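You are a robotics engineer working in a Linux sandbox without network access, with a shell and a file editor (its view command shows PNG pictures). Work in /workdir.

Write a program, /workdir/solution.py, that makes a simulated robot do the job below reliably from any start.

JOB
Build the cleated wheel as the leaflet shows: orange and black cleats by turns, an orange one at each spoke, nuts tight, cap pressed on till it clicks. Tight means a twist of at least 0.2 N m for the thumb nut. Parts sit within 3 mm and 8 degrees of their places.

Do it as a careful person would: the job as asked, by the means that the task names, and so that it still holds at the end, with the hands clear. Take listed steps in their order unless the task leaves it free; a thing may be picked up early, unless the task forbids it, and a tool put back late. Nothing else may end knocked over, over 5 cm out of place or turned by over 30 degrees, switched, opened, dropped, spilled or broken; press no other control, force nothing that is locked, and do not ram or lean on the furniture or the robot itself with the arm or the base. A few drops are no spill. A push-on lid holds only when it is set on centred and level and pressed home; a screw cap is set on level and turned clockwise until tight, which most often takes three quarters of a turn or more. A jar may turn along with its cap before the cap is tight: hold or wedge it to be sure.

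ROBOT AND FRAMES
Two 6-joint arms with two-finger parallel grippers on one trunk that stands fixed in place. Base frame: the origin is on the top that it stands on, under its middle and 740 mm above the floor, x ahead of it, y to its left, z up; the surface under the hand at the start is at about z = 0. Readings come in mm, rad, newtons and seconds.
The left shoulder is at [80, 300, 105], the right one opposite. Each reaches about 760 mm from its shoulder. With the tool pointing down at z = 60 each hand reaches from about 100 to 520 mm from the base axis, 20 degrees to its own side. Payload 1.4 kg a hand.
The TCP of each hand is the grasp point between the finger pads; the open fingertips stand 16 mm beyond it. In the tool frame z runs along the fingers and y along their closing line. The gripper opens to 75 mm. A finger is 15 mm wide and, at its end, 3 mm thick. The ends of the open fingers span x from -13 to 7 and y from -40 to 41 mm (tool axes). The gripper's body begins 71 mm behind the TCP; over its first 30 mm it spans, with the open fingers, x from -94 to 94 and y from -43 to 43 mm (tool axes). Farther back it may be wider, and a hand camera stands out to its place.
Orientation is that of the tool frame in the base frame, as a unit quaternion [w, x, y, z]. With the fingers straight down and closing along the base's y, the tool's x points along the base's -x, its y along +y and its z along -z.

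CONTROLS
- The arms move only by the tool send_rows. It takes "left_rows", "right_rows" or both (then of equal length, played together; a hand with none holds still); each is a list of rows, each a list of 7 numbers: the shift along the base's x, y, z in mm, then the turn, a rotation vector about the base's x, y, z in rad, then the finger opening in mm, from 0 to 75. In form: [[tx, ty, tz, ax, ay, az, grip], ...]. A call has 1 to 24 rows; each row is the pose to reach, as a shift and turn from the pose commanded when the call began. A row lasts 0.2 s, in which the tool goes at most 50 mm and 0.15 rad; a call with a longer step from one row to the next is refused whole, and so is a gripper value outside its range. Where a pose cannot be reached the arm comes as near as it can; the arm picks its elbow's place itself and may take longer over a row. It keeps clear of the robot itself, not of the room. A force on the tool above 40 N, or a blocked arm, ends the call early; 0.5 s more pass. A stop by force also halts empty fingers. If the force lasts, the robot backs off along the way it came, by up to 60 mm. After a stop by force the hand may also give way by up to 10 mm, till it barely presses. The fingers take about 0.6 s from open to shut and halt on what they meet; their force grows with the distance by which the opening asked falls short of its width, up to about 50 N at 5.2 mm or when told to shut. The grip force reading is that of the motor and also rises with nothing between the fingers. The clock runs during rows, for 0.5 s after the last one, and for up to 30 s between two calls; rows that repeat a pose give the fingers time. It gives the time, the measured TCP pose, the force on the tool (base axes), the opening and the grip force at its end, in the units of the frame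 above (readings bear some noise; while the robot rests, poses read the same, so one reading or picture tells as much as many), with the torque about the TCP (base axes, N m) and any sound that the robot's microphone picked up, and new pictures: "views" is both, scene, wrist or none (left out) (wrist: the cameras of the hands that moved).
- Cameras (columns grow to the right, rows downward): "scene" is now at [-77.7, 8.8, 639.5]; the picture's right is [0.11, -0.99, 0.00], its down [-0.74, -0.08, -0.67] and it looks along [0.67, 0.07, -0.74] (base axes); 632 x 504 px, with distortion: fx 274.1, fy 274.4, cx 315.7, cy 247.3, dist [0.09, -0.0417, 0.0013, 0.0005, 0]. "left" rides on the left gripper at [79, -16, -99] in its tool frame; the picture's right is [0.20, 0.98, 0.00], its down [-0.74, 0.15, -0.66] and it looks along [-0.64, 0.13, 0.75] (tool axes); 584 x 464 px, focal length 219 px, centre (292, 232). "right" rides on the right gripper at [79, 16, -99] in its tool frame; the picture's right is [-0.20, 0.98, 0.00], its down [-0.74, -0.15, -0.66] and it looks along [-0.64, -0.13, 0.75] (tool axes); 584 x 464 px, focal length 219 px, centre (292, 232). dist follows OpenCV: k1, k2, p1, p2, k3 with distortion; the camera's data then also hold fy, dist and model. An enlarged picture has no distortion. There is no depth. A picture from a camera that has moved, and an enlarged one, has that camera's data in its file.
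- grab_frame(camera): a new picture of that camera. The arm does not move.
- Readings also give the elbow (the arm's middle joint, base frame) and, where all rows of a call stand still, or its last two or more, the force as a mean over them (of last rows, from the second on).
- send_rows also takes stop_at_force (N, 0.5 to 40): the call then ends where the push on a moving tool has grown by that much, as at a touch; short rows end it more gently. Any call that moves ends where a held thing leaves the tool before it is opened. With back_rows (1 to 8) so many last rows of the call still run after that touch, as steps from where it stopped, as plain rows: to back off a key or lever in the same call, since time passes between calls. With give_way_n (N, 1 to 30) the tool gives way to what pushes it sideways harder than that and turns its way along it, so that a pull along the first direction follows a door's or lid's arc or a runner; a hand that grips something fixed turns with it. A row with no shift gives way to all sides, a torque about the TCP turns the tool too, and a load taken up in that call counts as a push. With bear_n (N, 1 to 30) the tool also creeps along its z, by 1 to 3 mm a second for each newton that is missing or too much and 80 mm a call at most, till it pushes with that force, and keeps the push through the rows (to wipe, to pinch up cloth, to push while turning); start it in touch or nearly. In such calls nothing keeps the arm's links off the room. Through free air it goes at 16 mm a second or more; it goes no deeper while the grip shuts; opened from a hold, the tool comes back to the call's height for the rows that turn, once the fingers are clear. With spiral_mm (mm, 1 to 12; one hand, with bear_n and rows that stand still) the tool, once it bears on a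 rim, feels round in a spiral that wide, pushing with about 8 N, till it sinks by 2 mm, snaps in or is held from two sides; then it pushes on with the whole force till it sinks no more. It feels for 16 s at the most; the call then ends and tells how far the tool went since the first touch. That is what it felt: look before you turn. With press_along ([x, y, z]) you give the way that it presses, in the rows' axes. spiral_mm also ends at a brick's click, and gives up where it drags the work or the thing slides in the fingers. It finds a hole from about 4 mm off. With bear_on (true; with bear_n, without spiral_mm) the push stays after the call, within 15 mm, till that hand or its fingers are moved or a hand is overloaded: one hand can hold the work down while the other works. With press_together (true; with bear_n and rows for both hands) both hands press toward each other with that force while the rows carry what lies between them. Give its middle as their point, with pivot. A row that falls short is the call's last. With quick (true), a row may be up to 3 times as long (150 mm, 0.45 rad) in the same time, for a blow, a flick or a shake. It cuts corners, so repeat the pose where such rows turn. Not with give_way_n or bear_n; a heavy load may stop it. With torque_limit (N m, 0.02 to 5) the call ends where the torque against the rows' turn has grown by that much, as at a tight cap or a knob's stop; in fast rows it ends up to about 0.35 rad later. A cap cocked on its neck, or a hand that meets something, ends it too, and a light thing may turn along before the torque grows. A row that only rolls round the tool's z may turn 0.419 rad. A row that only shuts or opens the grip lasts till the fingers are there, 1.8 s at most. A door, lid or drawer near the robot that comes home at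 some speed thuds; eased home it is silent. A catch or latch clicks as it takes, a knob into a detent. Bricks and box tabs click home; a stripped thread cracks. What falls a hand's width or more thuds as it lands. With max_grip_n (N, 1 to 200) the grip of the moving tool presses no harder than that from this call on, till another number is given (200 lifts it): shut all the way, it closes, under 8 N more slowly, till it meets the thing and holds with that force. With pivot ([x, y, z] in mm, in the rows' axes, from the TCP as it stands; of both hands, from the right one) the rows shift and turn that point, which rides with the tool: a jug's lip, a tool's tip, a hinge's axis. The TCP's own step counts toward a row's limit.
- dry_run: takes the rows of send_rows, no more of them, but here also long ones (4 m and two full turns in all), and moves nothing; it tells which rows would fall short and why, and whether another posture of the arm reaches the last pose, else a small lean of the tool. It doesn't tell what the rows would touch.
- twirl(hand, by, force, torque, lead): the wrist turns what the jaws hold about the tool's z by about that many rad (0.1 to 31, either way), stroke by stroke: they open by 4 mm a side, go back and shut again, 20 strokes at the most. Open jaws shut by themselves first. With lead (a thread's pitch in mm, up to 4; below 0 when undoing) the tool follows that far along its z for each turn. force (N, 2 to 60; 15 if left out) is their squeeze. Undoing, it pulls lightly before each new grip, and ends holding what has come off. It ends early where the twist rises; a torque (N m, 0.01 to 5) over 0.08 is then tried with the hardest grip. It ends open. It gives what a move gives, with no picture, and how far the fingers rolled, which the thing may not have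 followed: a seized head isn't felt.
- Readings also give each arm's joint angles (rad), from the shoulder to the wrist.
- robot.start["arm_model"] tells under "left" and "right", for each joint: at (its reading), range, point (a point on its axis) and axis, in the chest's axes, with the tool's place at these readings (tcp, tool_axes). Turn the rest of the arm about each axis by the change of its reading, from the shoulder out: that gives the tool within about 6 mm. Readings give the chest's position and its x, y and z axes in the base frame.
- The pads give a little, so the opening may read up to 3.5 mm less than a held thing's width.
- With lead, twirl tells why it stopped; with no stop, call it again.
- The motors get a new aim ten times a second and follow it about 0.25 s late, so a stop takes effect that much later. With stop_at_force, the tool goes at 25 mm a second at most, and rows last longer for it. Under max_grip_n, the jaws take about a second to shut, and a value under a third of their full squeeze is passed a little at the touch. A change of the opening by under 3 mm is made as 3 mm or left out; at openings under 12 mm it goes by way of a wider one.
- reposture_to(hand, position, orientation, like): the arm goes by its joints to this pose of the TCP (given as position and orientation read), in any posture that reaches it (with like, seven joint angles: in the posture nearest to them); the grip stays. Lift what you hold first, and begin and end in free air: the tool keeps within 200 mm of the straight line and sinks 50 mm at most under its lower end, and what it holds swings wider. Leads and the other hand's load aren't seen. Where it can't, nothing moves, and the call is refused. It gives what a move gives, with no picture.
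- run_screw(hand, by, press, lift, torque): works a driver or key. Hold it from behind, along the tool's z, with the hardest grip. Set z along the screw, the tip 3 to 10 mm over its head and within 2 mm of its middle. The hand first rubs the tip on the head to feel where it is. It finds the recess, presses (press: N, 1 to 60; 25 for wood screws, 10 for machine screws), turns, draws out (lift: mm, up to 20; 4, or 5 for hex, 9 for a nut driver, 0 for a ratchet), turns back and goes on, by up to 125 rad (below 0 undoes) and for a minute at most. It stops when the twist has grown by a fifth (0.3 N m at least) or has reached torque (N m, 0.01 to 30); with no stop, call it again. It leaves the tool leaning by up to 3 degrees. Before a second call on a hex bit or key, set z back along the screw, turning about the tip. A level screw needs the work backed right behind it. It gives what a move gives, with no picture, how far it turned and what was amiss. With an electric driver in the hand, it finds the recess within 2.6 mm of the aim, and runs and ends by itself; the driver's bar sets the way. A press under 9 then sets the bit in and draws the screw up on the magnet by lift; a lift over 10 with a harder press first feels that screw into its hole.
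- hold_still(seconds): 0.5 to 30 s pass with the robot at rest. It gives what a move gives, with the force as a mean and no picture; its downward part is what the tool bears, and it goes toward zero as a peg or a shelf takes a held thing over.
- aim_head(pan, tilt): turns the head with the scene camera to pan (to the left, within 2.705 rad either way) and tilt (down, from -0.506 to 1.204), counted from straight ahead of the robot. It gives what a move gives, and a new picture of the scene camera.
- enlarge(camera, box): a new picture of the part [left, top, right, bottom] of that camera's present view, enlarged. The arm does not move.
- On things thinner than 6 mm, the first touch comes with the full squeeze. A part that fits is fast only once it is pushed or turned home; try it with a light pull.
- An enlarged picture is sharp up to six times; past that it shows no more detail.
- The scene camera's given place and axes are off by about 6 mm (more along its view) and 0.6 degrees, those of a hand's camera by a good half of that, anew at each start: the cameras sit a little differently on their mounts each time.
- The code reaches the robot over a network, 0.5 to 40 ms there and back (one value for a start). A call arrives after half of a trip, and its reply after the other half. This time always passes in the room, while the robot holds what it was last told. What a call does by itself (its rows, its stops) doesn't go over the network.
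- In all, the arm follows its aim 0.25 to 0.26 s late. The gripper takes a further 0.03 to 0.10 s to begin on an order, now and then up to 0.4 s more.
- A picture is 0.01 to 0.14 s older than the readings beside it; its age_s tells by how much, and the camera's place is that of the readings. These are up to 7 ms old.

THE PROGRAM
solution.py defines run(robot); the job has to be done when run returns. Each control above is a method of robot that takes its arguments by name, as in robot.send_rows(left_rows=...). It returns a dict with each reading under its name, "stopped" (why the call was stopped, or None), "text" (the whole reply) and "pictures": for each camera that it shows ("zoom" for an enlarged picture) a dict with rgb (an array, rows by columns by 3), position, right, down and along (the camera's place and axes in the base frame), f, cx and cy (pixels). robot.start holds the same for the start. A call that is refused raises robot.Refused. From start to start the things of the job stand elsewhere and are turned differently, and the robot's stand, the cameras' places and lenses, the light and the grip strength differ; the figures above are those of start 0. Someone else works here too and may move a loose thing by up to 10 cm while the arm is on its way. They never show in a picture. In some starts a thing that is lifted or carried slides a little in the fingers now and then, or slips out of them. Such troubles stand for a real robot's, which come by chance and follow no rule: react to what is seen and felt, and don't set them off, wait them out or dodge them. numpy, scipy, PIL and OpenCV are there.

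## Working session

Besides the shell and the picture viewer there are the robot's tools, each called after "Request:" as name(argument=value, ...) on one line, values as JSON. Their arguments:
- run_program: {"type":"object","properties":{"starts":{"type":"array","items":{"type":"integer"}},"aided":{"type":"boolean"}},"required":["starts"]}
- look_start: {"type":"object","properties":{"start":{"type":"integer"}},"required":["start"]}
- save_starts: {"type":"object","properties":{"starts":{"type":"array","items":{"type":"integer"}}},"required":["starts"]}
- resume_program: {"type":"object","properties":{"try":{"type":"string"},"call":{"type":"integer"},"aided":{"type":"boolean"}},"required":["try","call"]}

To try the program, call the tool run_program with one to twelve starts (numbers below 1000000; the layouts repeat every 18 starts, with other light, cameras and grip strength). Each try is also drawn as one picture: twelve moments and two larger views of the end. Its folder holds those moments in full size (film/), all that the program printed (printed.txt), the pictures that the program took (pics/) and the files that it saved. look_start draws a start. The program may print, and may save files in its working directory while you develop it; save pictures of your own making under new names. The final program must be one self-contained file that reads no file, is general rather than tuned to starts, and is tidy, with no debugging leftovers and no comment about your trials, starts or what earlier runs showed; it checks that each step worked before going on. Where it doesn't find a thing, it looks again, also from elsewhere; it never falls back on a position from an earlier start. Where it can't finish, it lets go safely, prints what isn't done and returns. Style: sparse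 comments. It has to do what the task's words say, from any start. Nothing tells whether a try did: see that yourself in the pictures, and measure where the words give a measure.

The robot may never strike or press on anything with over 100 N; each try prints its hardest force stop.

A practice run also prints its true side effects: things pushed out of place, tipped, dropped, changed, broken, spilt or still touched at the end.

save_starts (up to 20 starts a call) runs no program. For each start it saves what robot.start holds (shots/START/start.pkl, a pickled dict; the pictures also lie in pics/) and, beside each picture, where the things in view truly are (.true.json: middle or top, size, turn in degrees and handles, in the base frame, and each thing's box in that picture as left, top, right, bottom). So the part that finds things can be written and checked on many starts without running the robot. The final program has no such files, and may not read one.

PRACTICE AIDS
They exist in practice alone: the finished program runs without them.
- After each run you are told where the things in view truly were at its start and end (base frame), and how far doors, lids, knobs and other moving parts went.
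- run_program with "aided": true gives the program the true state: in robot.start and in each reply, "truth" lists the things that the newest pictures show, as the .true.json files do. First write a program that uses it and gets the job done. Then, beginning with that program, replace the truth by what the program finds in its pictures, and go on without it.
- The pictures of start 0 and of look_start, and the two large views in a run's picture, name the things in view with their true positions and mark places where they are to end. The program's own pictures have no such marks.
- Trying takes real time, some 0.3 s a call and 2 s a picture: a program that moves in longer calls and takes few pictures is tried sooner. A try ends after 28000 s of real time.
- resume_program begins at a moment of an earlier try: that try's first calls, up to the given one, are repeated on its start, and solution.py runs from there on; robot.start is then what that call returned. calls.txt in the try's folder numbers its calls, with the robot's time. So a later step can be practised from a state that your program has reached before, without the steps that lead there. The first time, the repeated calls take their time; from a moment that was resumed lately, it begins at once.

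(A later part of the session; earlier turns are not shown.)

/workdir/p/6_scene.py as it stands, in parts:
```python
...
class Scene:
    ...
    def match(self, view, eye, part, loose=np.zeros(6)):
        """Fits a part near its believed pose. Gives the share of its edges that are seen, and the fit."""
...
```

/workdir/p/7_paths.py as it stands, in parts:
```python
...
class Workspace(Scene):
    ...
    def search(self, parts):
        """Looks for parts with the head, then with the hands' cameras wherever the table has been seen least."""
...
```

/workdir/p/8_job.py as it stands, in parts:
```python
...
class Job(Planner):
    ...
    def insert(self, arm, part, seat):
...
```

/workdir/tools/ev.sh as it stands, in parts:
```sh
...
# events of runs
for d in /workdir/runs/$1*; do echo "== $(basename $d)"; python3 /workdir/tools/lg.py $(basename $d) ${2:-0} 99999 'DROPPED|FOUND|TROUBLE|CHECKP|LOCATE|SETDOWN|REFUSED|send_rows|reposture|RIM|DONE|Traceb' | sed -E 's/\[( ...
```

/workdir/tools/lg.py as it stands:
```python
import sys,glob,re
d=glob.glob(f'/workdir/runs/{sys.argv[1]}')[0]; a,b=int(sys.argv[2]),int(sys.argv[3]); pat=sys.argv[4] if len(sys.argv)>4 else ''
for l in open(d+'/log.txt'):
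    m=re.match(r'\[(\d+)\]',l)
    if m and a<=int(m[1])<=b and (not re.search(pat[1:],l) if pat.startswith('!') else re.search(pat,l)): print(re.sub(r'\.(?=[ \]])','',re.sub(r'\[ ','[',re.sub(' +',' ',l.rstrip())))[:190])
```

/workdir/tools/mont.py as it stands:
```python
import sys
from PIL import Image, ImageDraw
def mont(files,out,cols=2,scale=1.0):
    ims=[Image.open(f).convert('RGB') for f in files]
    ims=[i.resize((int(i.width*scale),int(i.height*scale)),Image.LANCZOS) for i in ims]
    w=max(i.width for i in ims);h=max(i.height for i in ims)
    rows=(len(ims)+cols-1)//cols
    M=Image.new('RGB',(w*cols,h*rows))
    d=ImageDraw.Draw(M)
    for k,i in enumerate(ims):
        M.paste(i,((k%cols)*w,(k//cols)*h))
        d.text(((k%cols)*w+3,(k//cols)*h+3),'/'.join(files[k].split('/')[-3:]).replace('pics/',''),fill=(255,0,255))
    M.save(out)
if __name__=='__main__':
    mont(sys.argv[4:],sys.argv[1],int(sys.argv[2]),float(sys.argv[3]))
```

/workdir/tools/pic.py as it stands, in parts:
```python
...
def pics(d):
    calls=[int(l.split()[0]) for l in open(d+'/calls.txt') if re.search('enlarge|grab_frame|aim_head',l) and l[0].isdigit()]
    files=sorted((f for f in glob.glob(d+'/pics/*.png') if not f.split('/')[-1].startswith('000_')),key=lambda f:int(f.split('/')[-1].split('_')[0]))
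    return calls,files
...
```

Request:
run_program(starts=[14,15,16,19,20,23], aided=true)

```text
start 14: the program ran to its end; ended at 2221 s after 1822 calls; force stops 0; side effects: none; picture: runs/055_start14/film.png
truly, at the start (base frame, mm): wheel drum middle [290.0, 248.0, 23.0], turned -96.0 degrees; tall cleat middle [277.0, -177.0, 27.0], turned -85.0 degrees; low cleat middle [285.0, -277.0, 27.0], turned -85.0 degrees; tall cleat middle [281.0, -227.0, 27.0], turned -85.0 degrees; low cleat middle [289.0, -327.0, 27.0], turned -85.0 degrees; tall cleat middle [327.0, -173.0, 27.0], turned -85.0 degrees; low cleat middle [335.0, -273.0, 27.0], turned -85.0 degrees; tall cleat middle [331.0, -223.0, 27.0], turned -85.0 degrees; low cleat middle [339.0, -323.0, 27.0], turned -85.0 degrees; tall cleat middle [377.0, -169.0, 27.0], turned -85.0 degrees; low cleat middle [385.0, -269.0, 27.0], turned -85.0 degrees; tall cleat middle [381.0, -219.0, 27.0], turned -85.0 degrees; low cleat middle [389.0, -319.0, 27.0], turned -85.0 degrees; clamp plate middle [215.0, 434.0, 8.0], turned -102.0 degrees; flanged bearing middle [400.0, 321.0, 11.0], turned -67.0 degrees; thumb nut middle [193.0, -338.0, 13.0], turned -56.0 degrees
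truly, at the end (base frame, mm): wheel drum middle [275.0, -75.0, 58.0], turned -90.0 degrees; tall cleat middle [196.0, -76.0, 58.0], turned -180.0 degrees; low cleat middle [340.0, -113.0, 58.0], turned -30.0 degrees; tall cleat middle [314.0, -143.0, 58.0], turned -62.0 degrees; tall cleat middle [235.0, -8.0, 58.0], turned 120.0 degrees; low cleat middle [379.0, -297.0, 14.0], turned -86.0 degrees; tall cleat middle [236.0, -143.0, 58.0], turned -120.0 degrees; low cleat middle [275.0, 0.0, 58.0], turned 89.0 degrees; tall cleat middle [314.0, -8.0, 58.0], turned 59.0 degrees; low cleat middle [275.0, -151.0, 58.0], turned -91.0 degrees; tall cleat middle [353.0, -76.0, 58.0], turned -2.0 degrees; low cleat middle [210.0, -38.0, 58.0], turned 150.0 degrees; clamp plate middle [275.0, -76.0, 89.0], turned 150.0 degrees; flanged bearing middle [275.0, -75.0, 96.0], turned -138.0 degrees; thumb nut middle [299.0, -117.0, 98.0], turned 136.0 degrees; thumb nut middle [227.0, -75.0, 98.0], turned 142.0 degrees
skipped black cleat
/workdir/p/8_job.py:96: RuntimeWarning: invalid value encountered in arccos
  self.note('PLAN', part.shape.name, cost[a, s, k].round(2), arm.name, k, np.degrees(np.arccos(-hold[2, 2])).round(), hover.round())
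skipped cap

start 15: the program ran to its end; ended at 3271 s after 2669 calls; force stops 0; side effects: none; picture: runs/055_start15/film.png
truly, at the start (base frame, mm): wheel drum middle [243.0, 217.0, 23.0], turned -96.0 degrees; tall cleat middle [319.0, -204.0, 27.0], turned -94.0 degrees; low cleat middle [311.0, -304.0, 27.0], turned -94.0 degrees; tall cleat middle [315.0, -254.0, 27.0], turned -94.0 degrees; low cleat middle [307.0, -354.0, 27.0], turned -94.0 degrees; tall cleat middle [369.0, -208.0, 27.0], turned -94.0 degrees; low cleat middle [361.0, -308.0, 27.0], turned -94.0 degrees; tall cleat middle [365.0, -258.0, 27.0], turned -94.0 degrees; low cleat middle [357.0, -358.0, 27.0], turned -94.0 degrees; tall cleat middle [419.0, -212.0, 27.0], turned -94.0 degrees; low cleat middle [411.0, -312.0, 27.0], turned -94.0 degrees; tall cleat middle [415.0, -262.0, 27.0], turned -94.0 degrees; low cleat middle [407.0, -362.0, 27.0], turned -94.0 degrees; clamp plate middle [427.0, 444.0, 8.0], turned -110.0 degrees; flanged bearing middle [384.0, 306.0, 11.0], turned -91.0 degrees; thumb nut middle [333.0, -425.0, 13.0], turned -94.0 degrees
truly, at the end (base frame, mm): wheel drum middle [275.0, -75.0, 58.0], turned -90.0 degrees; tall cleat middle [133.0, -160.0, 6.0], turned 165.0 degrees; low cleat middle [274.0, -150.0, 58.0], turned -94.0 degrees; tall cleat middle [236.0, -143.0, 58.0], turned -119.0 degrees; low cleat middle [339.0, -37.0, 58.0], turned 31.0 degrees; tall cleat middle [196.0, -76.0, 58.0], turned -179.0 degrees; low cleat middle [274.0, 0.0, 58.0], turned 90.0 degrees; tall cleat middle [353.0, -74.0, 58.0], turned 0.0 degrees; low cleat middle [111.0, 11.0, 9.0], turned 102.0 degrees; tall cleat middle [313.0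, -143.0, 58.0], turned -63.0 degrees; low cleat middle [340.0, -113.0, 58.0], turned -30.0 degrees; tall cleat middle [313.0, -7.0, 58.0], turned 60.0 degrees; low cleat middle [210.0, -38.0, 58.0], turned 148.0 degrees; clamp plate middle [274.0, -75.0, 89.0], turned 150.0 degrees; flanged bearing middle [275.0, -75.0, 96.0], turned -166.0 degrees; thumb nut middle [227.0, -75.0, 98.0], turned 3.0 degrees
skipped orange cleat
skipped black cleat

start 16: the program ran to its end; ended at 3093 s after 2706 calls; force stops 0; side effects: none; picture: runs/055_start16/film.png
truly, at the start (base frame, mm): wheel drum middle [274.0, 223.0, 23.0], turned -103.0 degrees; tall cleat middle [236.0, -192.0, 27.0], turned -90.0 degrees; low cleat middle [236.0, -292.0, 27.0], turned -90.0 degrees; tall cleat middle [236.0, -242.0, 27.0], turned -90.0 degrees; low cleat middle [236.0, -342.0, 27.0], turned -90.0 degrees; tall cleat middle [286.0, -192.0, 27.0], turned -90.0 degrees; low cleat middle [286.0, -292.0, 27.0], turned -90.0 degrees; tall cleat middle [286.0, -242.0, 27.0], turned -90.0 degrees; low cleat middle [286.0, -342.0, 27.0], turned -90.0 degrees; tall cleat middle [336.0, -192.0, 27.0], turned -90.0 degrees; low cleat middle [336.0, -292.0, 27.0], turned -90.0 degrees; tall cleat middle [336.0, -242.0, 27.0], turned -90.0 degrees; low cleat middle [336.0, -342.0, 27.0], turned -90.0 degrees; clamp plate middle [254.0, 463.0, 8.0], turned -80.0 degrees; flanged bearing middle [309.0, 340.0, 11.0], turned -96.0 degrees; thumb nut middle [282.0, -443.0, 13.0], turned -106.0 degrees
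truly, at the end (base frame, mm): wheel drum middle [275.0, -75.0, 58.0], turned -90.0 degrees; tall cleat middle [353.0, -76.0, 58.0], turned 2.0 degrees; low cleat middle [275.0, -150.0, 58.0], turned -90.0 degrees; tall cleat middle [197.0, -74.0, 58.0], turned -180.0 degrees; low cleat middle [157.0, 91.0, 23.0], turned -137.0 degrees; tall cleat middle [315.0, -8.0, 58.0], turned 60.0 degrees; low cleat middle [210.0, -37.0, 58.0], turned 150.0 degrees; tall cleat middle [314.0, -143.0, 58.0], turned -61.0 degrees; low cleat middle [340.0, -113.0, 58.0], turned -32.0 degrees; tall cleat middle [237.0, -7.0, 58.0], turned 120.0 degrees; low cleat middle [276.0, 0.0, 58.0], turned 90.0 degrees; tall cleat middle [108.0, -293.0, 6.0], turned -180.0 degrees; low cleat middle [340.0, -38.0, 58.0], turned 30.0 degrees; clamp plate middle [275.0, -74.0, 89.0], turned 150.0 degrees; flanged bearing middle [275.0, -75.0, 96.0], turned -136.0 degrees; thumb nut middle [499.0, -570.0, 13.0], turned 134.0 degrees
skipped orange cleat
skipped black cleat
skipped thumb nut
/workdir/p/8_job.py:96: RuntimeWarning: invalid value encountered in arccos
  self.note('PLAN', part.shape.name, cost[a, s, k].round(2), arm.name, k, np.degrees(np.arccos(-hold[2, 2])).round(), hover.round())
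skipped thumb nut

start 19: the program ran to its end; ended at 2695 s after 2267 calls; force stops 1, the hardest at 40 N; side effects: none; picture: runs/055_start19/film.png
truly, at the start (base frame, mm): wheel drum middle [271.0, 209.0, 23.0], turned -109.0 degrees; tall cleat middle [258.0, -215.0, 27.0], turned -72.0 degrees; low cleat middle [290.0, -310.0, 27.0], turned -72.0 degrees; tall cleat middle [274.0, -263.0, 27.0], turned -72.0 degrees; low cleat middle [305.0, -358.0, 27.0], turned -72.0 degrees; tall cleat middle [306.0, -200.0, 27.0], turned -72.0 degrees; low cleat middle [337.0, -295.0, 27.0], turned -72.0 degrees; tall cleat middle [321.0, -247.0, 27.0], turned -72.0 degrees; low cleat middle [353.0, -342.0, 27.0], turned -72.0 degrees; tall cleat middle [353.0, -184.0, 27.0], turned -72.0 degrees; low cleat middle [385.0, -279.0, 27.0], turned -72.0 degrees; tall cleat middle [369.0, -232.0, 27.0], turned -72.0 degrees; low cleat middle [400.0, -327.0, 27.0], turned -72.0 degrees; clamp plate middle [242.0, 463.0, 8.0], turned -130.0 degrees; flanged bearing middle [413.0, 319.0, 11.0], turned -72.0 degrees; thumb nut middle [319.0, -419.0, 13.0], turned -87.0 degrees
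truly, at the end (base frame, mm): wheel drum middle [275.0, -76.0, 58.0], turned -90.0 degrees; tall cleat middle [353.0, -76.0, 58.0], turned 0.0 degrees; low cleat middle [275.0, 0.0, 58.0], turned 90.0 degrees; tall cleat middle [314.0, -8.0, 58.0], turned 60.0 degrees; low cleat middle [129.0, -30.0, 7.0], turned -16.0 degrees; tall cleat middle [236.0, -143.0, 58.0], turned -119.0 degrees; low cleat middle [210.0, -113.0, 58.0], turned -150.0 degrees; tall cleat middle [197.0, -75.0, 58.0], turned 180.0 degrees; low cleat middle [340.0, -113.0, 58.0], turned -34.0 degrees; tall cleat middle [236.0, -8.0, 58.0], turned 121.0 degrees; low cleat middle [275.0, -151.0, 58.0], turned -90.0 degrees; tall cleat middle [314.0, -144.0, 58.0], turned -60.0 degrees; low cleat middle [340.0, -38.0, 58.0], turned 29.0 degrees; clamp plate middle [275.0, -74.0, 89.0], turned 150.0 degrees; flanged bearing middle [275.0, -75.0, 96.0], turned -128.0 degrees; thumb nut middle [299.0, -33.0, 98.0], turned -136.0 degrees
skipped black cleat

start 20: the program ran to its end; ended at 776 s after 777 calls; force stops 0; side effects: none; picture: runs/055_start20/film.png
truly, at the start (base frame, mm): wheel drum middle [235.0, 202.0, 23.0], turned -102.0 degrees; tall cleat middle [243.0, -193.0, 27.0], turned -85.0 degrees; low cleat middle [251.0, -292.0, 27.0], turned -85.0 degrees; tall cleat middle [247.0, -243.0, 27.0], turned -85.0 degrees; low cleat middle [255.0, -342.0, 27.0], turned -85.0 degrees; tall cleat middle [293.0, -189.0, 27.0], turned -85.0 degrees; low cleat middle [301.0, -288.0, 27.0], turned -85.0 degrees; tall cleat middle [297.0, -239.0, 27.0], turned -85.0 degrees; low cleat middle [305.0, -338.0, 27.0], turned -85.0 degrees; tall cleat middle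 [343.0, -185.0, 27.0], turned -85.0 degrees; low cleat middle [351.0, -284.0, 27.0], turned -85.0 degrees; tall cleat middle [347.0, -235.0, 27.0], turned -85.0 degrees; low cleat middle [355.0, -334.0, 27.0], turned -85.0 degrees; clamp plate middle [286.0, 397.0, 8.0], turned -84.0 degrees; flanged bearing middle [488.0, 246.0, 11.0], turned -71.0 degrees; thumb nut middle [162.0, -315.0, 13.0], turned -87.0 degrees
truly, at the end (base frame, mm): wheel drum middle [274.0, -76.0, 58.0], turned -90.0 degrees; tall cleat middle [236.0, -8.0, 58.0], turned 118.0 degrees; low cleat middle [274.0, -151.0, 58.0], turned -91.0 degrees; low cleat middle [340.0, -38.0, 58.0], turned 30.0 degrees; tall cleat middle [196.0, -75.0, 58.0], turned 180.0 degrees; low cleat middle [209.0, -38.0, 58.0], turned 148.0 degrees; tall cleat middle [314.0, -143.0, 58.0], turned -60.0 degrees; low cleat middle [275.0, -1.0, 58.0], turned 90.0 degrees; tall cleat middle [314.0, -8.0, 58.0], turned 60.0 degrees; low cleat middle [328.0, -219.0, 18.0], turned 129.0 degrees; tall cleat middle [235.0, -143.0, 58.0], turned -121.0 degrees; clamp plate middle [286.0, 397.0, 8.0], turned -84.0 degrees; flanged bearing middle [488.0, 246.0, 11.0], turned -71.0 degrees; thumb nut middle [162.0, -315.0, 13.0], turned -87.0 degrees; thumb nut middle [299.0, -461.0, 13.0], turned -107.0 degrees; hub cap middle [396.0, 245.0, 8.0], turned -97.0 degrees
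~^^^^^^^^^^^^^^^^^^^^^^^^^^^^^^^^^^^^^^^^^^^^^^^^^^^^^^^^^^^^^^^^^^^^^^^^^^^^^^^^^^^^^^^^^^
  File "/workdir/p/8_job.py", line 98, in admitted
    raise Trouble(f'no way to get at the {part.shape.name}')
sol.Trouble: no way to get at the black cleat

start 23: the program ran to its end; ended at 1738 s after 1793 calls; force stops 0; side effects: none; picture: runs/055_start23/film.png
truly, at the start (base frame, mm): wheel drum middle [120.0, -107.0, 23.0], turned -15.0 degrees; tall cleat middle [413.0, -284.0, 27.0], turned -62.0 degrees; low cleat middle [460.0, -372.0, 27.0], turned -62.0 degrees; tall cleat middle [436.0, -328.0, 27.0], turned -62.0 degrees; low cleat middle [484.0, -416.0, 27.0], turned -62.0 degrees; tall cleat middle [457.0, -260.0, 27.0], turned -62.0 degrees; low cleat middle [504.0, -348.0, 27.0], turned -62.0 degrees; tall cleat middle [480.0, -304.0, 27.0], turned -62.0 degrees; low cleat middle [528.0, -392.0, 27.0], turned -62.0 degrees; tall cleat middle [501.0, -237.0, 27.0], turned -62.0 degrees; low cleat middle [548.0, -325.0, 27.0], turned -62.0 degrees; tall cleat middle [524.0, -281.0, 27.0], turned -62.0 degrees; low cleat middle [572.0, -369.0, 27.0], turned -62.0 degrees; clamp plate middle [-72.0, 185.0, 8.0], turned -53.0 degrees; flanged bearing middle [45.0, 103.0, 11.0], turned -65.0 degrees; thumb nut middle [546.0, -497.0, 13.0], turned -46.0 degrees
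truly, at the end (base frame, mm): wheel drum middle [318.0, -212.0, 58.0], turned -44.0 degrees; tall cleat middle [297.0, -137.0, 58.0], turned 106.0 degrees; low cleat middle [264.0, -159.0, 58.0], turned 135.0 degrees; tall cleat middle [339.0, -288.0, 58.0], turned -75.0 degrees; low cleat middle [372.0, -265.0, 58.0], turned -45.0 degrees; tall cleat middle [373.0, -156.0, 58.0], turned 45.0 degrees; low cleat middle [391.0, -192.0, 58.0], turned 16.0 degrees; tall cleat middle [394.0, -232.0, 58.0], turned -15.0 degrees; low cleat middle [337.0, -139.0, 58.0], turned 76.0 degrees; tall cleat middle [263.0, -268.0, 58.0], turned -135.0 degrees; low cleat middle [245.0, -232.0, 58.0], turned -164.0 degrees; tall cleat middle [242.0, -193.0, 58.0], turned 165.0 degrees; low cleat middle [299.0, -285.0, 58.0], turned -104.0 degrees; clamp plate middle [318.0, -213.0, 89.0], turned -165.0 degrees; flanged bearing middle [318.0, -212.0, 96.0], turned -146.0 degrees; thumb nut middle [284.0, -246.0, 98.0], turned -63.0 degrees
```

```bash
cd /workdir; for d in runs/055*; do echo "== $d"; python3 tools/lg.py $(basename $d) 0 99999 'DROPPED|FOUND|TROUBLE|LOCATE|SETDOWN' | sed -E 's/(SETDOWN).*/S/; s/ TROUBLE dropped//; s/\[[0-9]+\] LOCATE [a-z ]+(\[[-0-9 ]+\]) False.*/x\1/; s/\[[0-9]+\] LOCATE.*True/L/; s/ TROUBLE/ T/; s/; the commanded.*//; s/\[[0-9]+\] FOUND \[[^]]*\]//' | grep -v '^\[[0-9]*\]$' | cut -c1-80 | uniq | tr '\n' ';' | sed 's/;\(\[[0-9]*\] DROPPED\)/\n\1/g' | cut -c1-700; echo; done
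```

```text
== runs/055_start14
[573] DROPPED black cleat [318 -243 101];x[388 -296 10];x[292 -332 10];x[388 -296 10];x[-8 600 10];x[344 -128 10];x[292 -324 10];x[384 -224 10];L [370.9 -301 21.8] [0.08 0.04 1 ]; err [-7.1 -4 7.8];[692] T the black cleat is not where it was;x[388 -304 10];x[292 -332 10];x[388 -300 10];x[0 600 10];x[336 -224 10];x[251 -87 64];x[288 -284 10];x[340 -132 10];x[384 -232 10];x[516 -148 10];x[384 -228 10];x[288 -284 10];x[292 -340 10];x[401 318 21];x[404 572 10];x[0 -572 10];x[260 -152 10];x[320 -148 10];x[332 -228 10];L [380 -298.7 11.1] [-0.99 -0.1 0.11]; err [2 -1.7 -2.9];[989] T the black cleat is not where it was;[991] T SKIPPED black cleat
[1223] DROPPED thumb nut [300 -119 150];L [463.4 -3.2 12.1] [-0.43 -0.84 0.32]; err [0.4 -3.2 1.1]
[1602] DROPPED cap [276 -80 152];[1613] T the cap is not in its place;x[235 -38 85];x[584 204 10];x[688 92 10];x[536 40 10];[1719] T cannot find the cap;x[235 -38 85];x[536 40 10];[1818] T cannot find the cap;[1818] T SKIPPED cap;

== runs/055_start15
[191] DROPPED orange cleat [315 -144 121];[202] T the orange cleat is not in its place;x[348 -308 10];x[376 -296 10];x[309 -295 43];x[352 -308 10];x[384 -304 10];[336] T cannot find the orange cleat;x[361 -302 14];L [350.8 -300.2 6.6] [-0.71 -0.7 -0.11]; err [4.8 -2.2 -11.4]
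[384] DROPPED orange cleat [226 -201 112];L [241.7 -211.1 22.1] [0.01 0 1 ]; err [4.7 -2.1 -0.9];[514] T the orange cleat is not where it was;x[357 -302 14];x[392 -304 10];x[356 -304 10];x[388 -304 10];x[315 -296 35];[643] T cannot find the orange cleat;x[357 -302 14];x[392 -304 10];x[357 -302 14];x[392 -304 10];[760] T cannot find the orange cleat;[760] T SKIPPED orange cleat;[906] T the black cleat does not go in;[1017] T the black cleat does not go in;[1019] S;[1038] T the black cleat is not where it was;L [397.2 -325.3 11 ] [0.16 0.99 0.02]; err [8.2 -2.3 -2 ];[1067] T the black cleat is not where it was;L [395.9 -326.7 15.2] [-0.22 -0.94 0.28]; err [6.9 -3.7 2.2];[1201] T missed the bla
[1892] DROPPED thumb nut [298 -353 104];L [259.4 -358.5 12.4] [0.03 -0.01 1 ]; err [6.4 -3.5 -0.6];[2013] T the thumb nut is not where it was;L [310.8 -386.7 16 ] [0.05 0.66 -0.75]; err [6.8 -3.7 -1 ];[2045] T missed the thumb nut;[2058] T missed the thumb nut;[2074] S
[2076] DROPPED thumb nut [376 -258 107];L [370.9 -312.5 19.9] [-0.97 0.1 -0.23]; err [5.9 -2.5 -0.1];[2108] T missed the thumb nut;[2121] T missed the thumb nut;[2144] T the right arm stopped: out of reach;[2146] S;[2161] T the thumb nut is not where it was;L [211.4 132.4 10.2] [0.74 -0.58 0.33]; err [4.4 -2.6 -1.8]
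[2421] DROPPED cap [277 -68 157];x[247 -25 85];x[280 88 10];[2514] T cannot find the cap;x[247 -25 85];x[276 84 10];L [250.8 -19.8 88.3] [-0.23 -0.1 0.97]; err [-23.2 -19.8 30.3];

== runs/055_start16
[170] DROPPED orange cleat [299 -194 110];x[293 -195 14];L [298.4 -197.9 14.2] [-0.91 0.31 0.27]; err [-1.6 -0.9 -3.8];[216] S;[232] T the orange cleat is not where it was;L [57.1 -560 6.4] [-0.73 -0.68 0.02]; err [2.1 -1 0.4]
[371] DROPPED orange cleat [234 -142 122];[382] T the orange cleat is not in its place;x[516 204 10];x[512 240 10];[467] T cannot find the orange cleat;[541] T cannot find the orange cleat;[541] T SKIPPED orange cleat
[641] DROPPED black cleat [358 -302 99];L [380.3 -322.6 7.3] [-0.99 0.1 0.04]; err [-0.7 -0.6 -1.7];[676] S
[773] DROPPED black cleat [358 -254 125];L [388 -228.1 6.5] [-0.34 -0.94 -0.01]; err [-1 0.9 -0.5];[807] S;[825] T the black cleat is not where it was;x[336 -344 10];x[288 -344 10];x[224 108 10];x[48 -540 10];x[224 108 10];x[-12 640 10];x[336 -336 10];x[336 -244 10];x[-12 640 10];x[328 -248 10];x[436 -168 10];x[308 -148 10];x[275 -145 12];x[336 -192 10];x[356 -60 10];x[344 -32 10];x[274 -330 14];[1087] T cannot find the black cleat;[1087] T SKIPPED black cleat
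[1164] DROPPED black cleat [312 -282 131];L [284.5 -415.2 6 ] [0.79 0.61 -0.01]; err [1.5 -1.2 -1 ];[1336] T the black cleat does not go in;[1338] S;[1487] T the black cleat does not go in;[1489] S;[1507] T the black cleat is not where it was;L [225.3 103.9 6.1] [-0.65 -0.76 -0.01]; err [2.3 0.9 -0.9]
[1779] DROPPED thumb nut [367 -162 134];x[472 -172 10];L [295.6 -478.7 10.3] [0.32 -0.88 0.37]; err [0.6 0.3 -1.7];[1923] T the thumb nut is not where it was;x[472 -172 10];x[312 341 22];x[472 -172 10];x[464 -148 10];[2036] T cannot find the thumb nut;x[472 -172 10];x[588 252 10];x[568 204 10];x[312 341 22];x[327 -37 36];[2170] T cannot find the thumb nut;[2170] T SKIPPED thumb nut
[2185] DROPPED thumb nut [301 -371 110];x[472 -172 10];x[500 -568 10];x[472 -172 10];x[508 -576 10];[2295] T cannot find the thumb nut;x[472 -172 10];x[500 -568 10];x[472 -172 10];x[508 -576 10];x[568 204 10];x[588 252 10];x[464 -148 10];[2443] T cannot find the thumb nut;[2443] T SKIPPED thumb nut
[2578] DROPPED cap [278 -22 175];L [310.9 19.3 7.1] [0.01 0 -1 ]; err [-4.1 27.3 -50.9];[2621] S;[2650] T missed the cap;

== runs/055_start19
[172] DROPPED orange cleat [361 -164 125];x[396 -196 10];L [310.7 -156.7 8.2] [0.98 0.2 0.03]; err [2.7 1.3 -0.8];[210] T the orange cleat is not where it was;L [362.6 -180.2 25.4] [0.35 0.1 0.93]; err [3.6 2.8 -2.6];[374] T the orange cleat is not where it was;L [302.2 -201.5 29.5] [-0.35 -0.17 0.92]; err [2.2 1.5 1.5];[457] T the right arm stopped: stopped in row 5 (right hand): the held thing lef;L [371.3 -229.6 22.7] [-0.01 0 1 ]; err [3.3 2.4 -4.3];[576] S;[903] T the right arm stopped: stopped in row 13 (right hand): the held thing le;x[408 -336 10];x[312 -368 10];x[332 548 10];x[228 416 10];x[364 -340 10];x[315 -352 12];x[400 -328 10];x[616 -332 10];x[344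 -124 10];x[328 -252 10];x[216

== runs/055_start20
[161] DROPPED orange cleat [284 -216 106];L [268.4 -258.8 8.5] [-0.22 -0.97 0.12]; err [0.4 0.2 -7.5];[355] S;[560] T the black cleat is not where it was;L [258.9 -300.3 21.7] [0.1 -0.08 0.99]; err [1.9 -3.3 -5.3];[587] T the black cleat is not where it was;x[268 -304 10];x[356 -344 10];L [260.2 -298 20.6] [0.37 -0.18 0.91]; err [3.2 -1 -6.4]
[701] DROPPED black cleat [301 -254 104];L [332.6 -220.8 13.5] [-0.59 -0.76 -0.28]; err [4.6 -1.8 -4.5];[775] T no way to get at the black cleat;[777] T no way to get at the black cleat;

== runs/055_start23
[284] DROPPED orange cleat [484 -227 120];L [456 -200.5 5.9] [-0.91 0.4 -0.03]; err [-2 0.5 -0.1];[318] S;[433] T the orange cleat is not where it was;x[536 -300 10];L [528.7 -293.4 11.1] [0.5 -0.85 0.15]; err [2.7 -2.4 -7.9];[480] T no place to set the orange cleat down
[481] DROPPED orange cleat [523 -294 84];L [589.6 -259.1 6.5] [0.83 -0.56 0.03]; err [-0.4 -2.1 0.5];[517] S;[822] T the black cleat does not go in;[973] T the black cleat does not go in;[975] S;[1174] S;[1227] T the thumb nut is not where it was;L [544.8 -498.4 12.6] [-0.05 0.01 1 ]; err [-1.2 -1.4 -0.4];[1470] T the thumb nut is not where it was;L [630.5 -448.2 12.4] [-0.05 0 1 ]; err [-1.5 -1.2 -0.6]
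[1726] DROPPED cap [306 -102 138];L [282.4 -52.5 7.8] [-0 -0 1]; err [-14.6 84.5 -50.2];
```

```bash
cd /workdir && cat tools/pic.py | head -20; ls runs/055_start15/pics | wc -l; for s in "15 515 560" "16 383 400" "16 826 845" "19 904 925"; do set -- $s; awk -v a=$2 -v b=$3 '$1>=a && $1<=b && /grab_frame/{printf "%s ",$1}' runs/055_start$1/calls.txt; echo; done; ls runs/055_start15/pics | sed -n 200,206p; cat p/3_vision.py | sed -n 1,60p
```

```text
"""pic.py RUN cols scale call... : pictures taken at these calls"""
import sys,glob,re; sys.path.insert(0,'/workdir/tools')
from mont import mont
def pics(d):
    calls=[int(l.split()[0]) for l in open(d+'/calls.txt') if re.search('enlarge|grab_frame|aim_head',l) and l[0].isdigit()]
    files=sorted((f for f in glob.glob(d+'/pics/*.png') if not f.split('/')[-1].startswith('000_')),key=lambda f:int(f.split('/')[-1].split('_')[0]))
    return calls,files
if __name__=='__main__':
    d=glob.glob(f'/workdir/runs/{sys.argv[1]}')[0]
    calls,files=pics(d); print(len(calls),len(files))
    m=dict(zip(calls[::-1],files[::-1]))
    mont([m[int(k)] for k in sys.argv[4:]],'/workdir/tmp/a.png',int(sys.argv[2]),float(sys.argv[3]))
1924
521 550 
389 394 399 400 
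830 
910 
1145_zoom.png
1147_zoom.json
1147_zoom.png
114_zoom.json
114_zoom.png
1150_zoom.json
1150_zoom.png
# ---------------------------------------------------------------- pictures

TABLE_COLOUR = (110, 140, 132)
GRID_STEP = 4
GRID = np.stack(np.meshgrid(np.arange(-500, 900, GRID_STEP), np.arange(-900, 900, GRID_STEP), 0, indexing='ij'), -1)[:, :, 0]


class View:
    """A picture without distortion, and its pinhole. gain evens out the camera's brightness and colour cast."""

    def __init__(self, picture, gain=None):
        rgb = np.ascontiguousarray(picture['rgb'], 'u1')
        self.f = float(picture['f'])
        self.centre = np.array([picture['cx'], picture['cy']]) - 0.5
        self.size = np.array(rgb.shape[1::-1])
        self.lens = np.array([[self.f, 0, self.centre[0]], [0, self.f, self.centre[1]], [0, 0, 1]])
        self.distortion = np.array(picture.get('dist', np.zeros(5)), float)
        if self.distortion.any():
            rgb = cv2.undistort(rgb, self.lens, self.distortion)
        if gain is None:
            red, green, blue = rgb.transpose(2, 0, 1)
            table = rgb[(green > 1.1 * red) & (green > 0.9 * blue) & (green > 50)]
            gain = TABLE_COLOUR / np.median(table, 0) if len(table) > 500 else np.ones(3)
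        self.gain = gain
        self.rgb = (rgb * gain).astype('f4')
        u, _, v = np.linalg.svd(np.array([picture['right'], picture['down'], picture['along']]).T)
        self.given = pose(u @ v, picture['position'])
        self.tone = np.sqrt(self.rgb + 10) * 10
        self.blurs, self.maps, self.masks = {}, {}, {}

    def pixel(self, P):
        return self.f * P[..., :2] / np.maximum(P[..., 2:], 1.0) + self.centre

    def shows(self, P, margin=4):
        uv = self.pixel(P)
        return (P[..., 2] > 1) & (uv > margin).all(-1) & (uv < self.size - 1 - margin).all(-1)

    def blurred(self, sigma):
        if sigma not in self.blurs:
            self.blurs[sigma] = cv2.GaussianBlur(self.tone, (0, 0), sigma)
        return self.blurs[sigma]

    def mask(self, colour):
        if not self.masks:
            rgb = cv2.GaussianBlur(self.rgb, (0, 0), 0.6)
            h, s, v = cv2.split(cv2.cvtColor(rgb, cv2.COLOR_RGB2HSV))
            table = (abs(h - 160) < 32) & (s > 0.08) & (s < 0.42) & (v > 55)
            self.masks = {'table': table,
                          'orange': (abs(h - 23) < 11) & (s > 0.5) & (v > 25),
                          'brass': (abs(h - 56) < 23) & (s > 0.46) & (v > 20),
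                          'red': (abs(h - 178) > 165) & (s > 0.45) & (v > 35),
                          'blue': (abs(h - 218) < 22) & (s > 0.22) & (v > 30),
                          'pale': (s < 0.36) & (v > 115) & ((h < 90) | (s < 0.06)),
                          'glare': v > 215,
                          'dark': v < 68,
                          'black': (v < 60) & (np.ptp(rgb, axis=2) < 12),
                          'drab': ~table & ((s < 0.4) | (v < 45))}
        return ~self.masks[colour[4:]] if colour.startswith('not ') else self.masks[colour]

    def steps(self, uv, normal, bright, span):
```

```bash
cd /workdir && cat > tmp/t3.py <<'E'
import sys; sys.path.insert(0,'/workdir/tools')
from pic import *
F=[]
for s,c in ((15,521),(16,389),(16,830),(19,910)):
    calls,files=pics(f'runs/055_start{s}'); F.append(dict(zip(calls[::-1],files[::-1]))[c])
print(F); mont(F,'tmp/a.png',2,1.2)
E
python3 tmp/t3.py
```

```text
['runs/055_start15/pics/561_scene.png', 'runs/055_start16/pics/425_scene.png', 'runs/055_start16/pics/872_scene.png', 'runs/055_start19/pics/957_scene.png']
```

View /workdir/tmp/a.png

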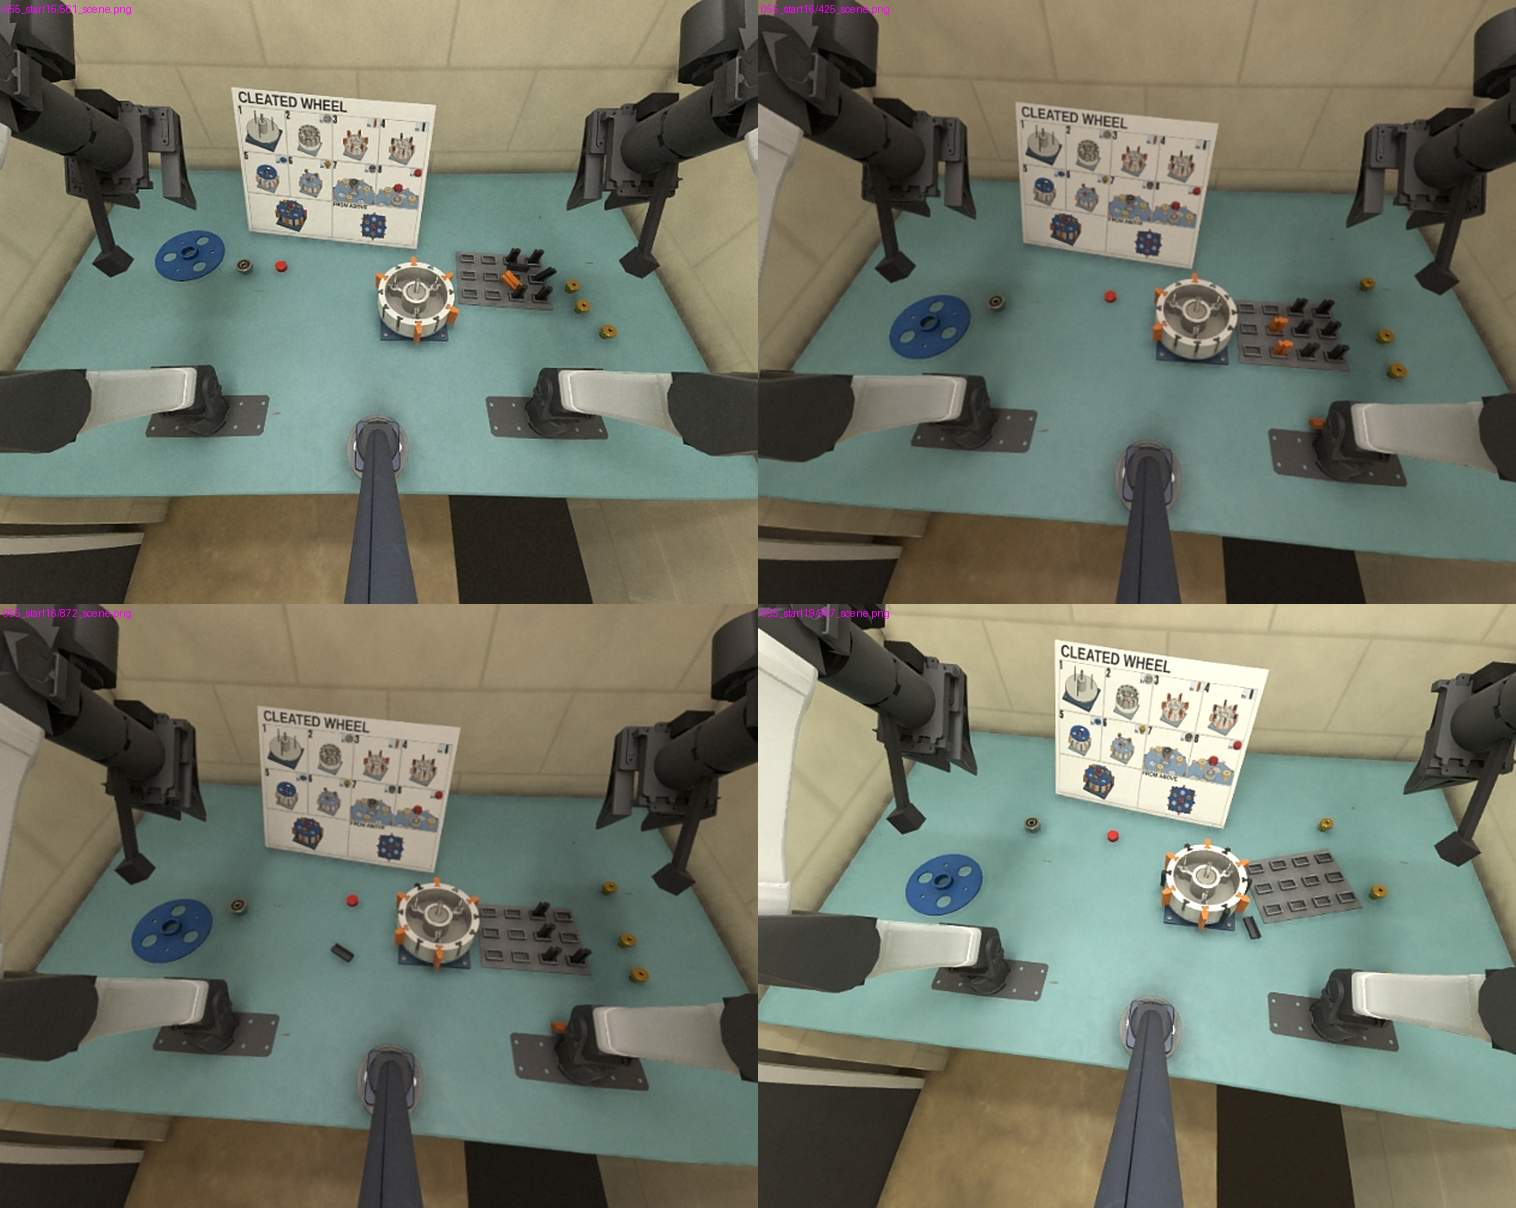

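```bash
cd /workdir && python3 - <<'E'
import re
for run,a,b in (('055_start16',826,905),('055_start19',904,1400),('055_start16',2186,2240)):
    print('==',run); last=None; buf=[]
    for l in open(f'runs/{run}/log.txt'):
        m=re.match(r'\[(\d+)\] +(.*)',l)
        if not m or not a<=int(m[1])<=b: continue
        t=m[2]
        if t.startswith('match#'): buf.append((int(m[1]),t.split()[0][6:],t.split()[1][0],re.search(r'sup (\S+) col (\S+)',t).groups()))
        elif t.startswith('match'): buf.append((int(m[1]),'-','h',('0','0')))
        elif re.match('LOCATE|TROUBLE|FOUND|PLAN|DROPP|SETD|send_rows',t):
            if t.startswith('LOCATE'):
                best=max(buf,key=lambda x:float(x[3][0])) if buf else None
                print(m[1],t[7:75],'| n',len(buf),'best',best and best[1:],'last',[x[1:] for x in buf[-2:]])
            else: print(m[1],t[:90])
            buf=[]
E
```

```text
== 055_start16
841 black cleat [ 336. -344.   10.] False [ 333.  -299.2   22.6] [-0.06  | n 81 best ('772', 's', ('0.64', '1.00')) last [('850', 's', ('0.41', '0.79')), ('851', 'r', ('0.40', '0.95'))]
851 black cleat [ 288. -344.   10.] False [ 286.2 -298.6   22.5] [0. 0.  | n 65 best ('893', 's', ('0.48', '0.82')) last [('913', 's', ('0.29', '0.58')), ('914', 'r', ('0.31', '0.90'))]
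869 black cleat [224. 108.  10.] False [218.7 106.7   7.9] [0.43 0.9  0. | n 69 best ('946', 's', ('0.52', '0.54')) last [('982', 's', ('0.30', '0.33')), ('983', 'l', ('0.06', '0.04'))]
882 black cleat [  48. -540.   10.] False [  56.6 -517.7   26.4] [ 0.07  | n 51 best ('1031', 's', ('0.40', '0.56')) last [('1032', 's', ('0.00', '0.00')), ('1033', 'r', ('0.00', '0.00'))]
898 black cleat [224. 108.  10.] False [222.1 108.3  23. ] [ 0.4   0.27  | n 75 best ('1105', 's', ('0.41', '0.61')) last [('1107', 's', ('0.38', '0.56')), ('1108', 'l', ('0.17', '0.20'))]
== 055_start19
922 black cleat [ 408. -336.   10.] False [ 403.7 -332.3   16.4] [-0.56  | n 81 best ('1017', 's', ('0.35', '0.52')) last [('1059', 's', ('0.19', '0.38')), ('1060', 'r', ('0.02', '0.05'))]
932 black cleat [ 312. -368.   10.] False [ 287.  -305.1   22.5] [0. 0.  | n 81 best ('1084', 's', ('0.26', '0.42')) last [('1129', 's', ('0.22', '0.48')), ('1130', 'r', ('0.16', '0.30'))]
949 black cleat [332. 548.  10.] False [317.2 529.4  22.5] [0. 0. 1.] | n 73 best ('1146', 's', ('0.41', '1.00')) last [('1200', 's', ('0.36', '1.00')), ('1201', 'l', ('0.00', '0.00'))]
959 black cleat [228. 416.  10.] False [198.1 481.8  25.2] [ 0.1  -0.37  | n 71 best ('1222', 'l', ('0.30', '0.50')) last [('1232', 's', ('0.00', '0.00')), ('1233', 'l', ('0.03', '0.06'))]
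974 black cleat [ 364. -340.   10.] False [ 350.6 -346.8   13.9] [-0.45  | n 81 best ('1313', 's', ('0.36', '0.48')) last [('1313', 's', ('0.36', '0.48')), ('1314', 'r', ('0.06', '0.09'))]
987 black cleat [ 315. -352.   12.] False [ 339.6 -290.7    8. ] [ 0.31  | n 62 best ('1323', 'r', ('0.45', '0.67')) last [('1349', 'r', ('0.36', '0.52')), ('1350', 'r', ('0.05', '0.13'))]
997 black cleat [ 400. -328.   10.] False [ 401.2 -330.6   16.3] [ 0.56  | n 81 best ('1394', 's', ('0.48', '0.89')) last [('1430', 's', ('0.27', '0.84')), ('1431', 'r', ('0.00', '0.02'))]
1007 black cleat [ 616. -332.   10.] False [ 614.4 -256.6   22.5] [0. 0.  | n 81 best ('1473', 's', ('0.36', '1.00')) last [('1476', 's', ('0.21', '0.97')), ('-', 'h', ('0', '0'))]
1019 black cleat [ 344. -124.   10.] False [ 329.1 -140.4   22.5] [0. 0.  | n 81 best ('1498', 'r', ('0.48', '0.95')) last [('-', 'h', ('0', '0')), ('1517', 'r', ('0.15', '0.32'))]
1030 black cleat [ 328. -252.   10.] False [ 371.9 -235.5   17.8] [ 0.43  | n 81 best ('1561', 'r', ('0.35', '0.70')) last [('1596', 's', ('0.15', '0.23')), ('1597', 'r', ('0.31', '0.71'))]
1041 black cleat [ 216. -180.   10.] False [ 218.1 -180.    11.5] [0.74 0 | n 81 best ('1636', 's', ('0.84', '1.00')) last [('-', 'h', ('0', '0')), ('1650', 'r', ('0.22', '0.31'))]
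1055 black cleat [ 344. -304.   10.] False [ 386.5 -283.9   16.6] [-0.63  | n 81 best ('1683', 's', ('0.72', '0.81')) last [('1724', 's', ('0.15', '0.28')), ('1725', 'r', ('0.27', '0.48'))]
1065 black cleat [ 392. -288.   10.] False [ 370.6 -230.3    7.9] [-0.34  | n 81 best ('1799', 's', ('0.36', '0.61')) last [('1802', 's', ('0.36', '0.71')), ('1803', 'r', ('0.05', '0.09'))]
1089 black cleat [ 376. -236.   10.] False [ 369.2 -230.3   17. ] [-0.54  | n 81 best ('1857', 's', ('0.47', '0.93')) last [('1883', 's', ('0.36', '0.64')), ('1884', 'r', ('0.08', '0.15'))]
1099 black cleat [ 364. -192.   10.] False [ 306.8 -155.6   31.8] [-0.01  | n 81 best ('1905', 'r', ('0.41', '0.77')) last [('-', 'h', ('0', '0')), ('1936', 'r', ('0.30', '0.86'))]
1110 black cleat [ 376. -240.   10.] False [ 371.8 -237.5   15.3] [-0.57  | n 81 best ('1972', 's', ('0.48', '0.59')) last [('2016', 's', ('0.29', '0.51')), ('2017', 'r', ('0.01', '0.03'))]
1120 black cleat [ 344. -304.   10.] False [ 381.8 -277.6   17.8] [-0.28  | n 81 best ('2059', 's', ('0.61', '0.76')) last [('2092', 's', ('0.23', '0.37')), ('2093', 'r', ('0.26', '0.50'))]
1135 black cleat [576. 584.  10.] False [564.3 573.2  16. ] [ 0.6   0.55  | n 79 best ('2139', 's', ('0.37', '0.69')) last [('2171', 's', ('0.20', '0.77')), ('2172', 'l', ('0.00', '0.00'))]
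1149 black cleat [ 356. -352.   10.] False [ 407.4 -330.7    8.6] [ 0.33  | n 81 best ('2233', 's', ('0.32', '0.61')) last [('2243', 's', ('0.22', '0.53')), ('2244', 'r', ('0.19', '0.28'))]
1159 black cleat [ 392. -288.   10.] False [ 370.7 -230.3    7.9] [-0.34  | n 81 best ('2301', 's', ('0.43', '0.81')) last [('2318', 's', ('0.10', '0.32')), ('2319', 'r', ('0.07', '0.14'))]
1171 black cleat [ 484. -164.   10.] False [ 485.3 -176.5    7.9] [-0.11  | n 77 best ('2355', 's', ('0.52', '0.99')) last [('2395', 's', ('0.17', '0.64')), ('2396', 'r', ('0.00', '0.00'))]
1180 TROUBLE cannot find the black cleat
1197 black cleat [ 404. -336.   10.] False [ 390.7 -321.7   29.1] [ 0.59  | n 81 best ('2444', 's', ('0.47', '0.80')) last [('2476', 's', ('0.17', '0.69')), ('2477', 'r', ('0.00', '0.03'))]
1207 black cleat [ 356. -348.   10.] False [ 348.6 -349.3   18.9] [-0.5   | n 81 best ('2515', 's', ('0.36', '0.66')) last [('2555', 's', ('0.33', '0.48')), ('2556', 'r', ('0.09', '0.15'))]
1224 black cleat [336. 544.  10.] False [320.7 525.2  22.5] [0. 0. 1.] | n 79 best ('2614', 's', ('0.37', '1.00')) last [('2634', 's', ('0.26', '1.00')), ('2635', 'l', ('0.00', '0.00'))]
1234 black cleat [232. 416.  10.] False [230.2 490.   22.5] [0. 0. 1.] | n 81 best ('2672', 'l', ('0.08', '0.12')) last [('-', 'h', ('0', '0')), ('2672', 'l', ('0.08', '0.12'))]
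1253 black cleat [ 328. -252.   10.] False [ 371.4 -236.3   18.5] [-0.41  | n 82 best ('2753', 'r', ('0.48', '0.90')) last [('2753', 'r', ('0.48', '0.90')), ('2754', 'r', ('0.00', '0.01'))]
1262 black cleat [ 376. -240.   10.] False [ 383.1 -282.1   18.7] [ 0.53  | n 81 best ('2802', 's', ('0.47', '0.80')) last [('2834', 's', ('0.10', '0.17')), ('2835', 'r', ('0.05', '0.12'))]
1275 black cleat [ 408. -340.   10.] False [ 387.4 -280.5    5.4] [-0.26  | n 81 best ('2879', 's', ('0.32', '0.59')) last [('2914', 's', ('0.25', '0.43')), ('2915', 'r', ('0.09', '0.14'))]
1285 black cleat [ 388. -292.   10.] False [ 400.4 -330.6   15.8] [-0.52  | n 81 best ('2961', 's', ('0.50', '0.91')) last [('2995', 's', ('0.40', '0.68')), ('2996', 'r', ('0.02', '0.03'))]
1296 black cleat [ 476. -172.   10.] False [ 470.8 -171.4   13.5] [-0.67  | n 81 best ('3030', 's', ('0.54', '0.99')) last [('3076', 's', ('0.11', '0.81')), ('3077', 'r', ('0.00', '0.00'))]
1313 black cleat [ 312. -372.   10.] False [ 306.3 -368.7   12.8] [-0.5   | n 81 best ('3109', 's', ('0.35', '0.58')) last [('3155', 's', ('0.16', '0.38')), ('3156', 'r', ('0.09', '0.20'))]
1326 black cleat [ 392. -280.   10.] False [ 406.  -335.7    3.7] [ 0.36  | n 81 best ('3190', 's', ('0.27', '0.41')) last [('3236', 's', ('0.07', '0.25')), ('3237', 'r', ('0.14', '0.21'))]
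1340 black cleat [ 364. -184.   10.] False [ 332.1 -136.    23.4] [ 0.13  | n 82 best ('3279', 'r', ('0.46', '0.71')) last [('3279', 'r', ('0.46', '0.71')), ('3280', 'r', ('0.11', '0.61'))]
1358 black cleat [ 312. -368.   10.] False [ 306.2 -363.5   18.6] [-0.45  | n 81 best ('3319', 's', ('0.33', '0.57')) last [('3359', 's', ('0.18', '0.38')), ('3360', 'r', ('0.06', '0.13'))]
1373 black cleat [576. 560.  10.] False [560.7 541.5  20.7] [ 0.7   0.55  | n 79 best ('3406', 's', ('0.29', '0.50')) last [('3438', 's', ('0.18', '0.50')), ('3439', 'l', ('0.00', '0.00'))]
1389 black cleat [ 340. -300.   10.] False [ 385.8 -280.4   16.9] [-0.61  | n 81 best ('3483', 's', ('0.51', '0.61')) last [('3514', 's', ('0.17', '0.49')), ('3515', 'r', ('0.31', '0.38'))]
== 055_start16
2206 thumb nut [ 472. -172.   10.] False [ 470.9 -170.6   13.3] [-0.12  0 | n 98 best ('3321', 's', ('0.52', '1.00')) last [('3361', 'r', ('0.44', '0.87')), ('3362', 'r', ('0.24', '0.54'))]
2218 thumb nut [ 500. -568.   10.] False [ 511.9 -577.1   12.1] [0.69 0.7 | n 98 best ('3406', 'r', ('0.47', '0.97')) last [('3411', 'r', ('0.37', '0.70')), ('3412', 'r', ('0.22', '1.00'))]
2234 thumb nut [ 472. -172.   10.] False [ 473.6 -169.4    9.8] [-0.21  0 | n 97 best ('3439', 's', ('0.63', '1.00')) last [('3478', 's', ('0.42', '1.00')), ('3479', 'r', ('0.34', '0.90'))]
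```

```bash
cd /workdir && cat > tmp/t3.py <<'E'
import sys; sys.path.insert(0,'/workdir/tools')
from pic import *
F=[]
for s,a,b in ((16,852,869),(19,1031,1041),(16,2207,2218)):
    calls,files=pics(f'runs/055_start{s}'); f=[f for c,f in zip(calls,files) if a<=c<=b and 'zoom' in f]; print(len(f)); F+=f[:4]
mont(F,'tmp/a.png',4,0.6)
E
python3 tmp/t3.py
```

```text
4
4
5
```

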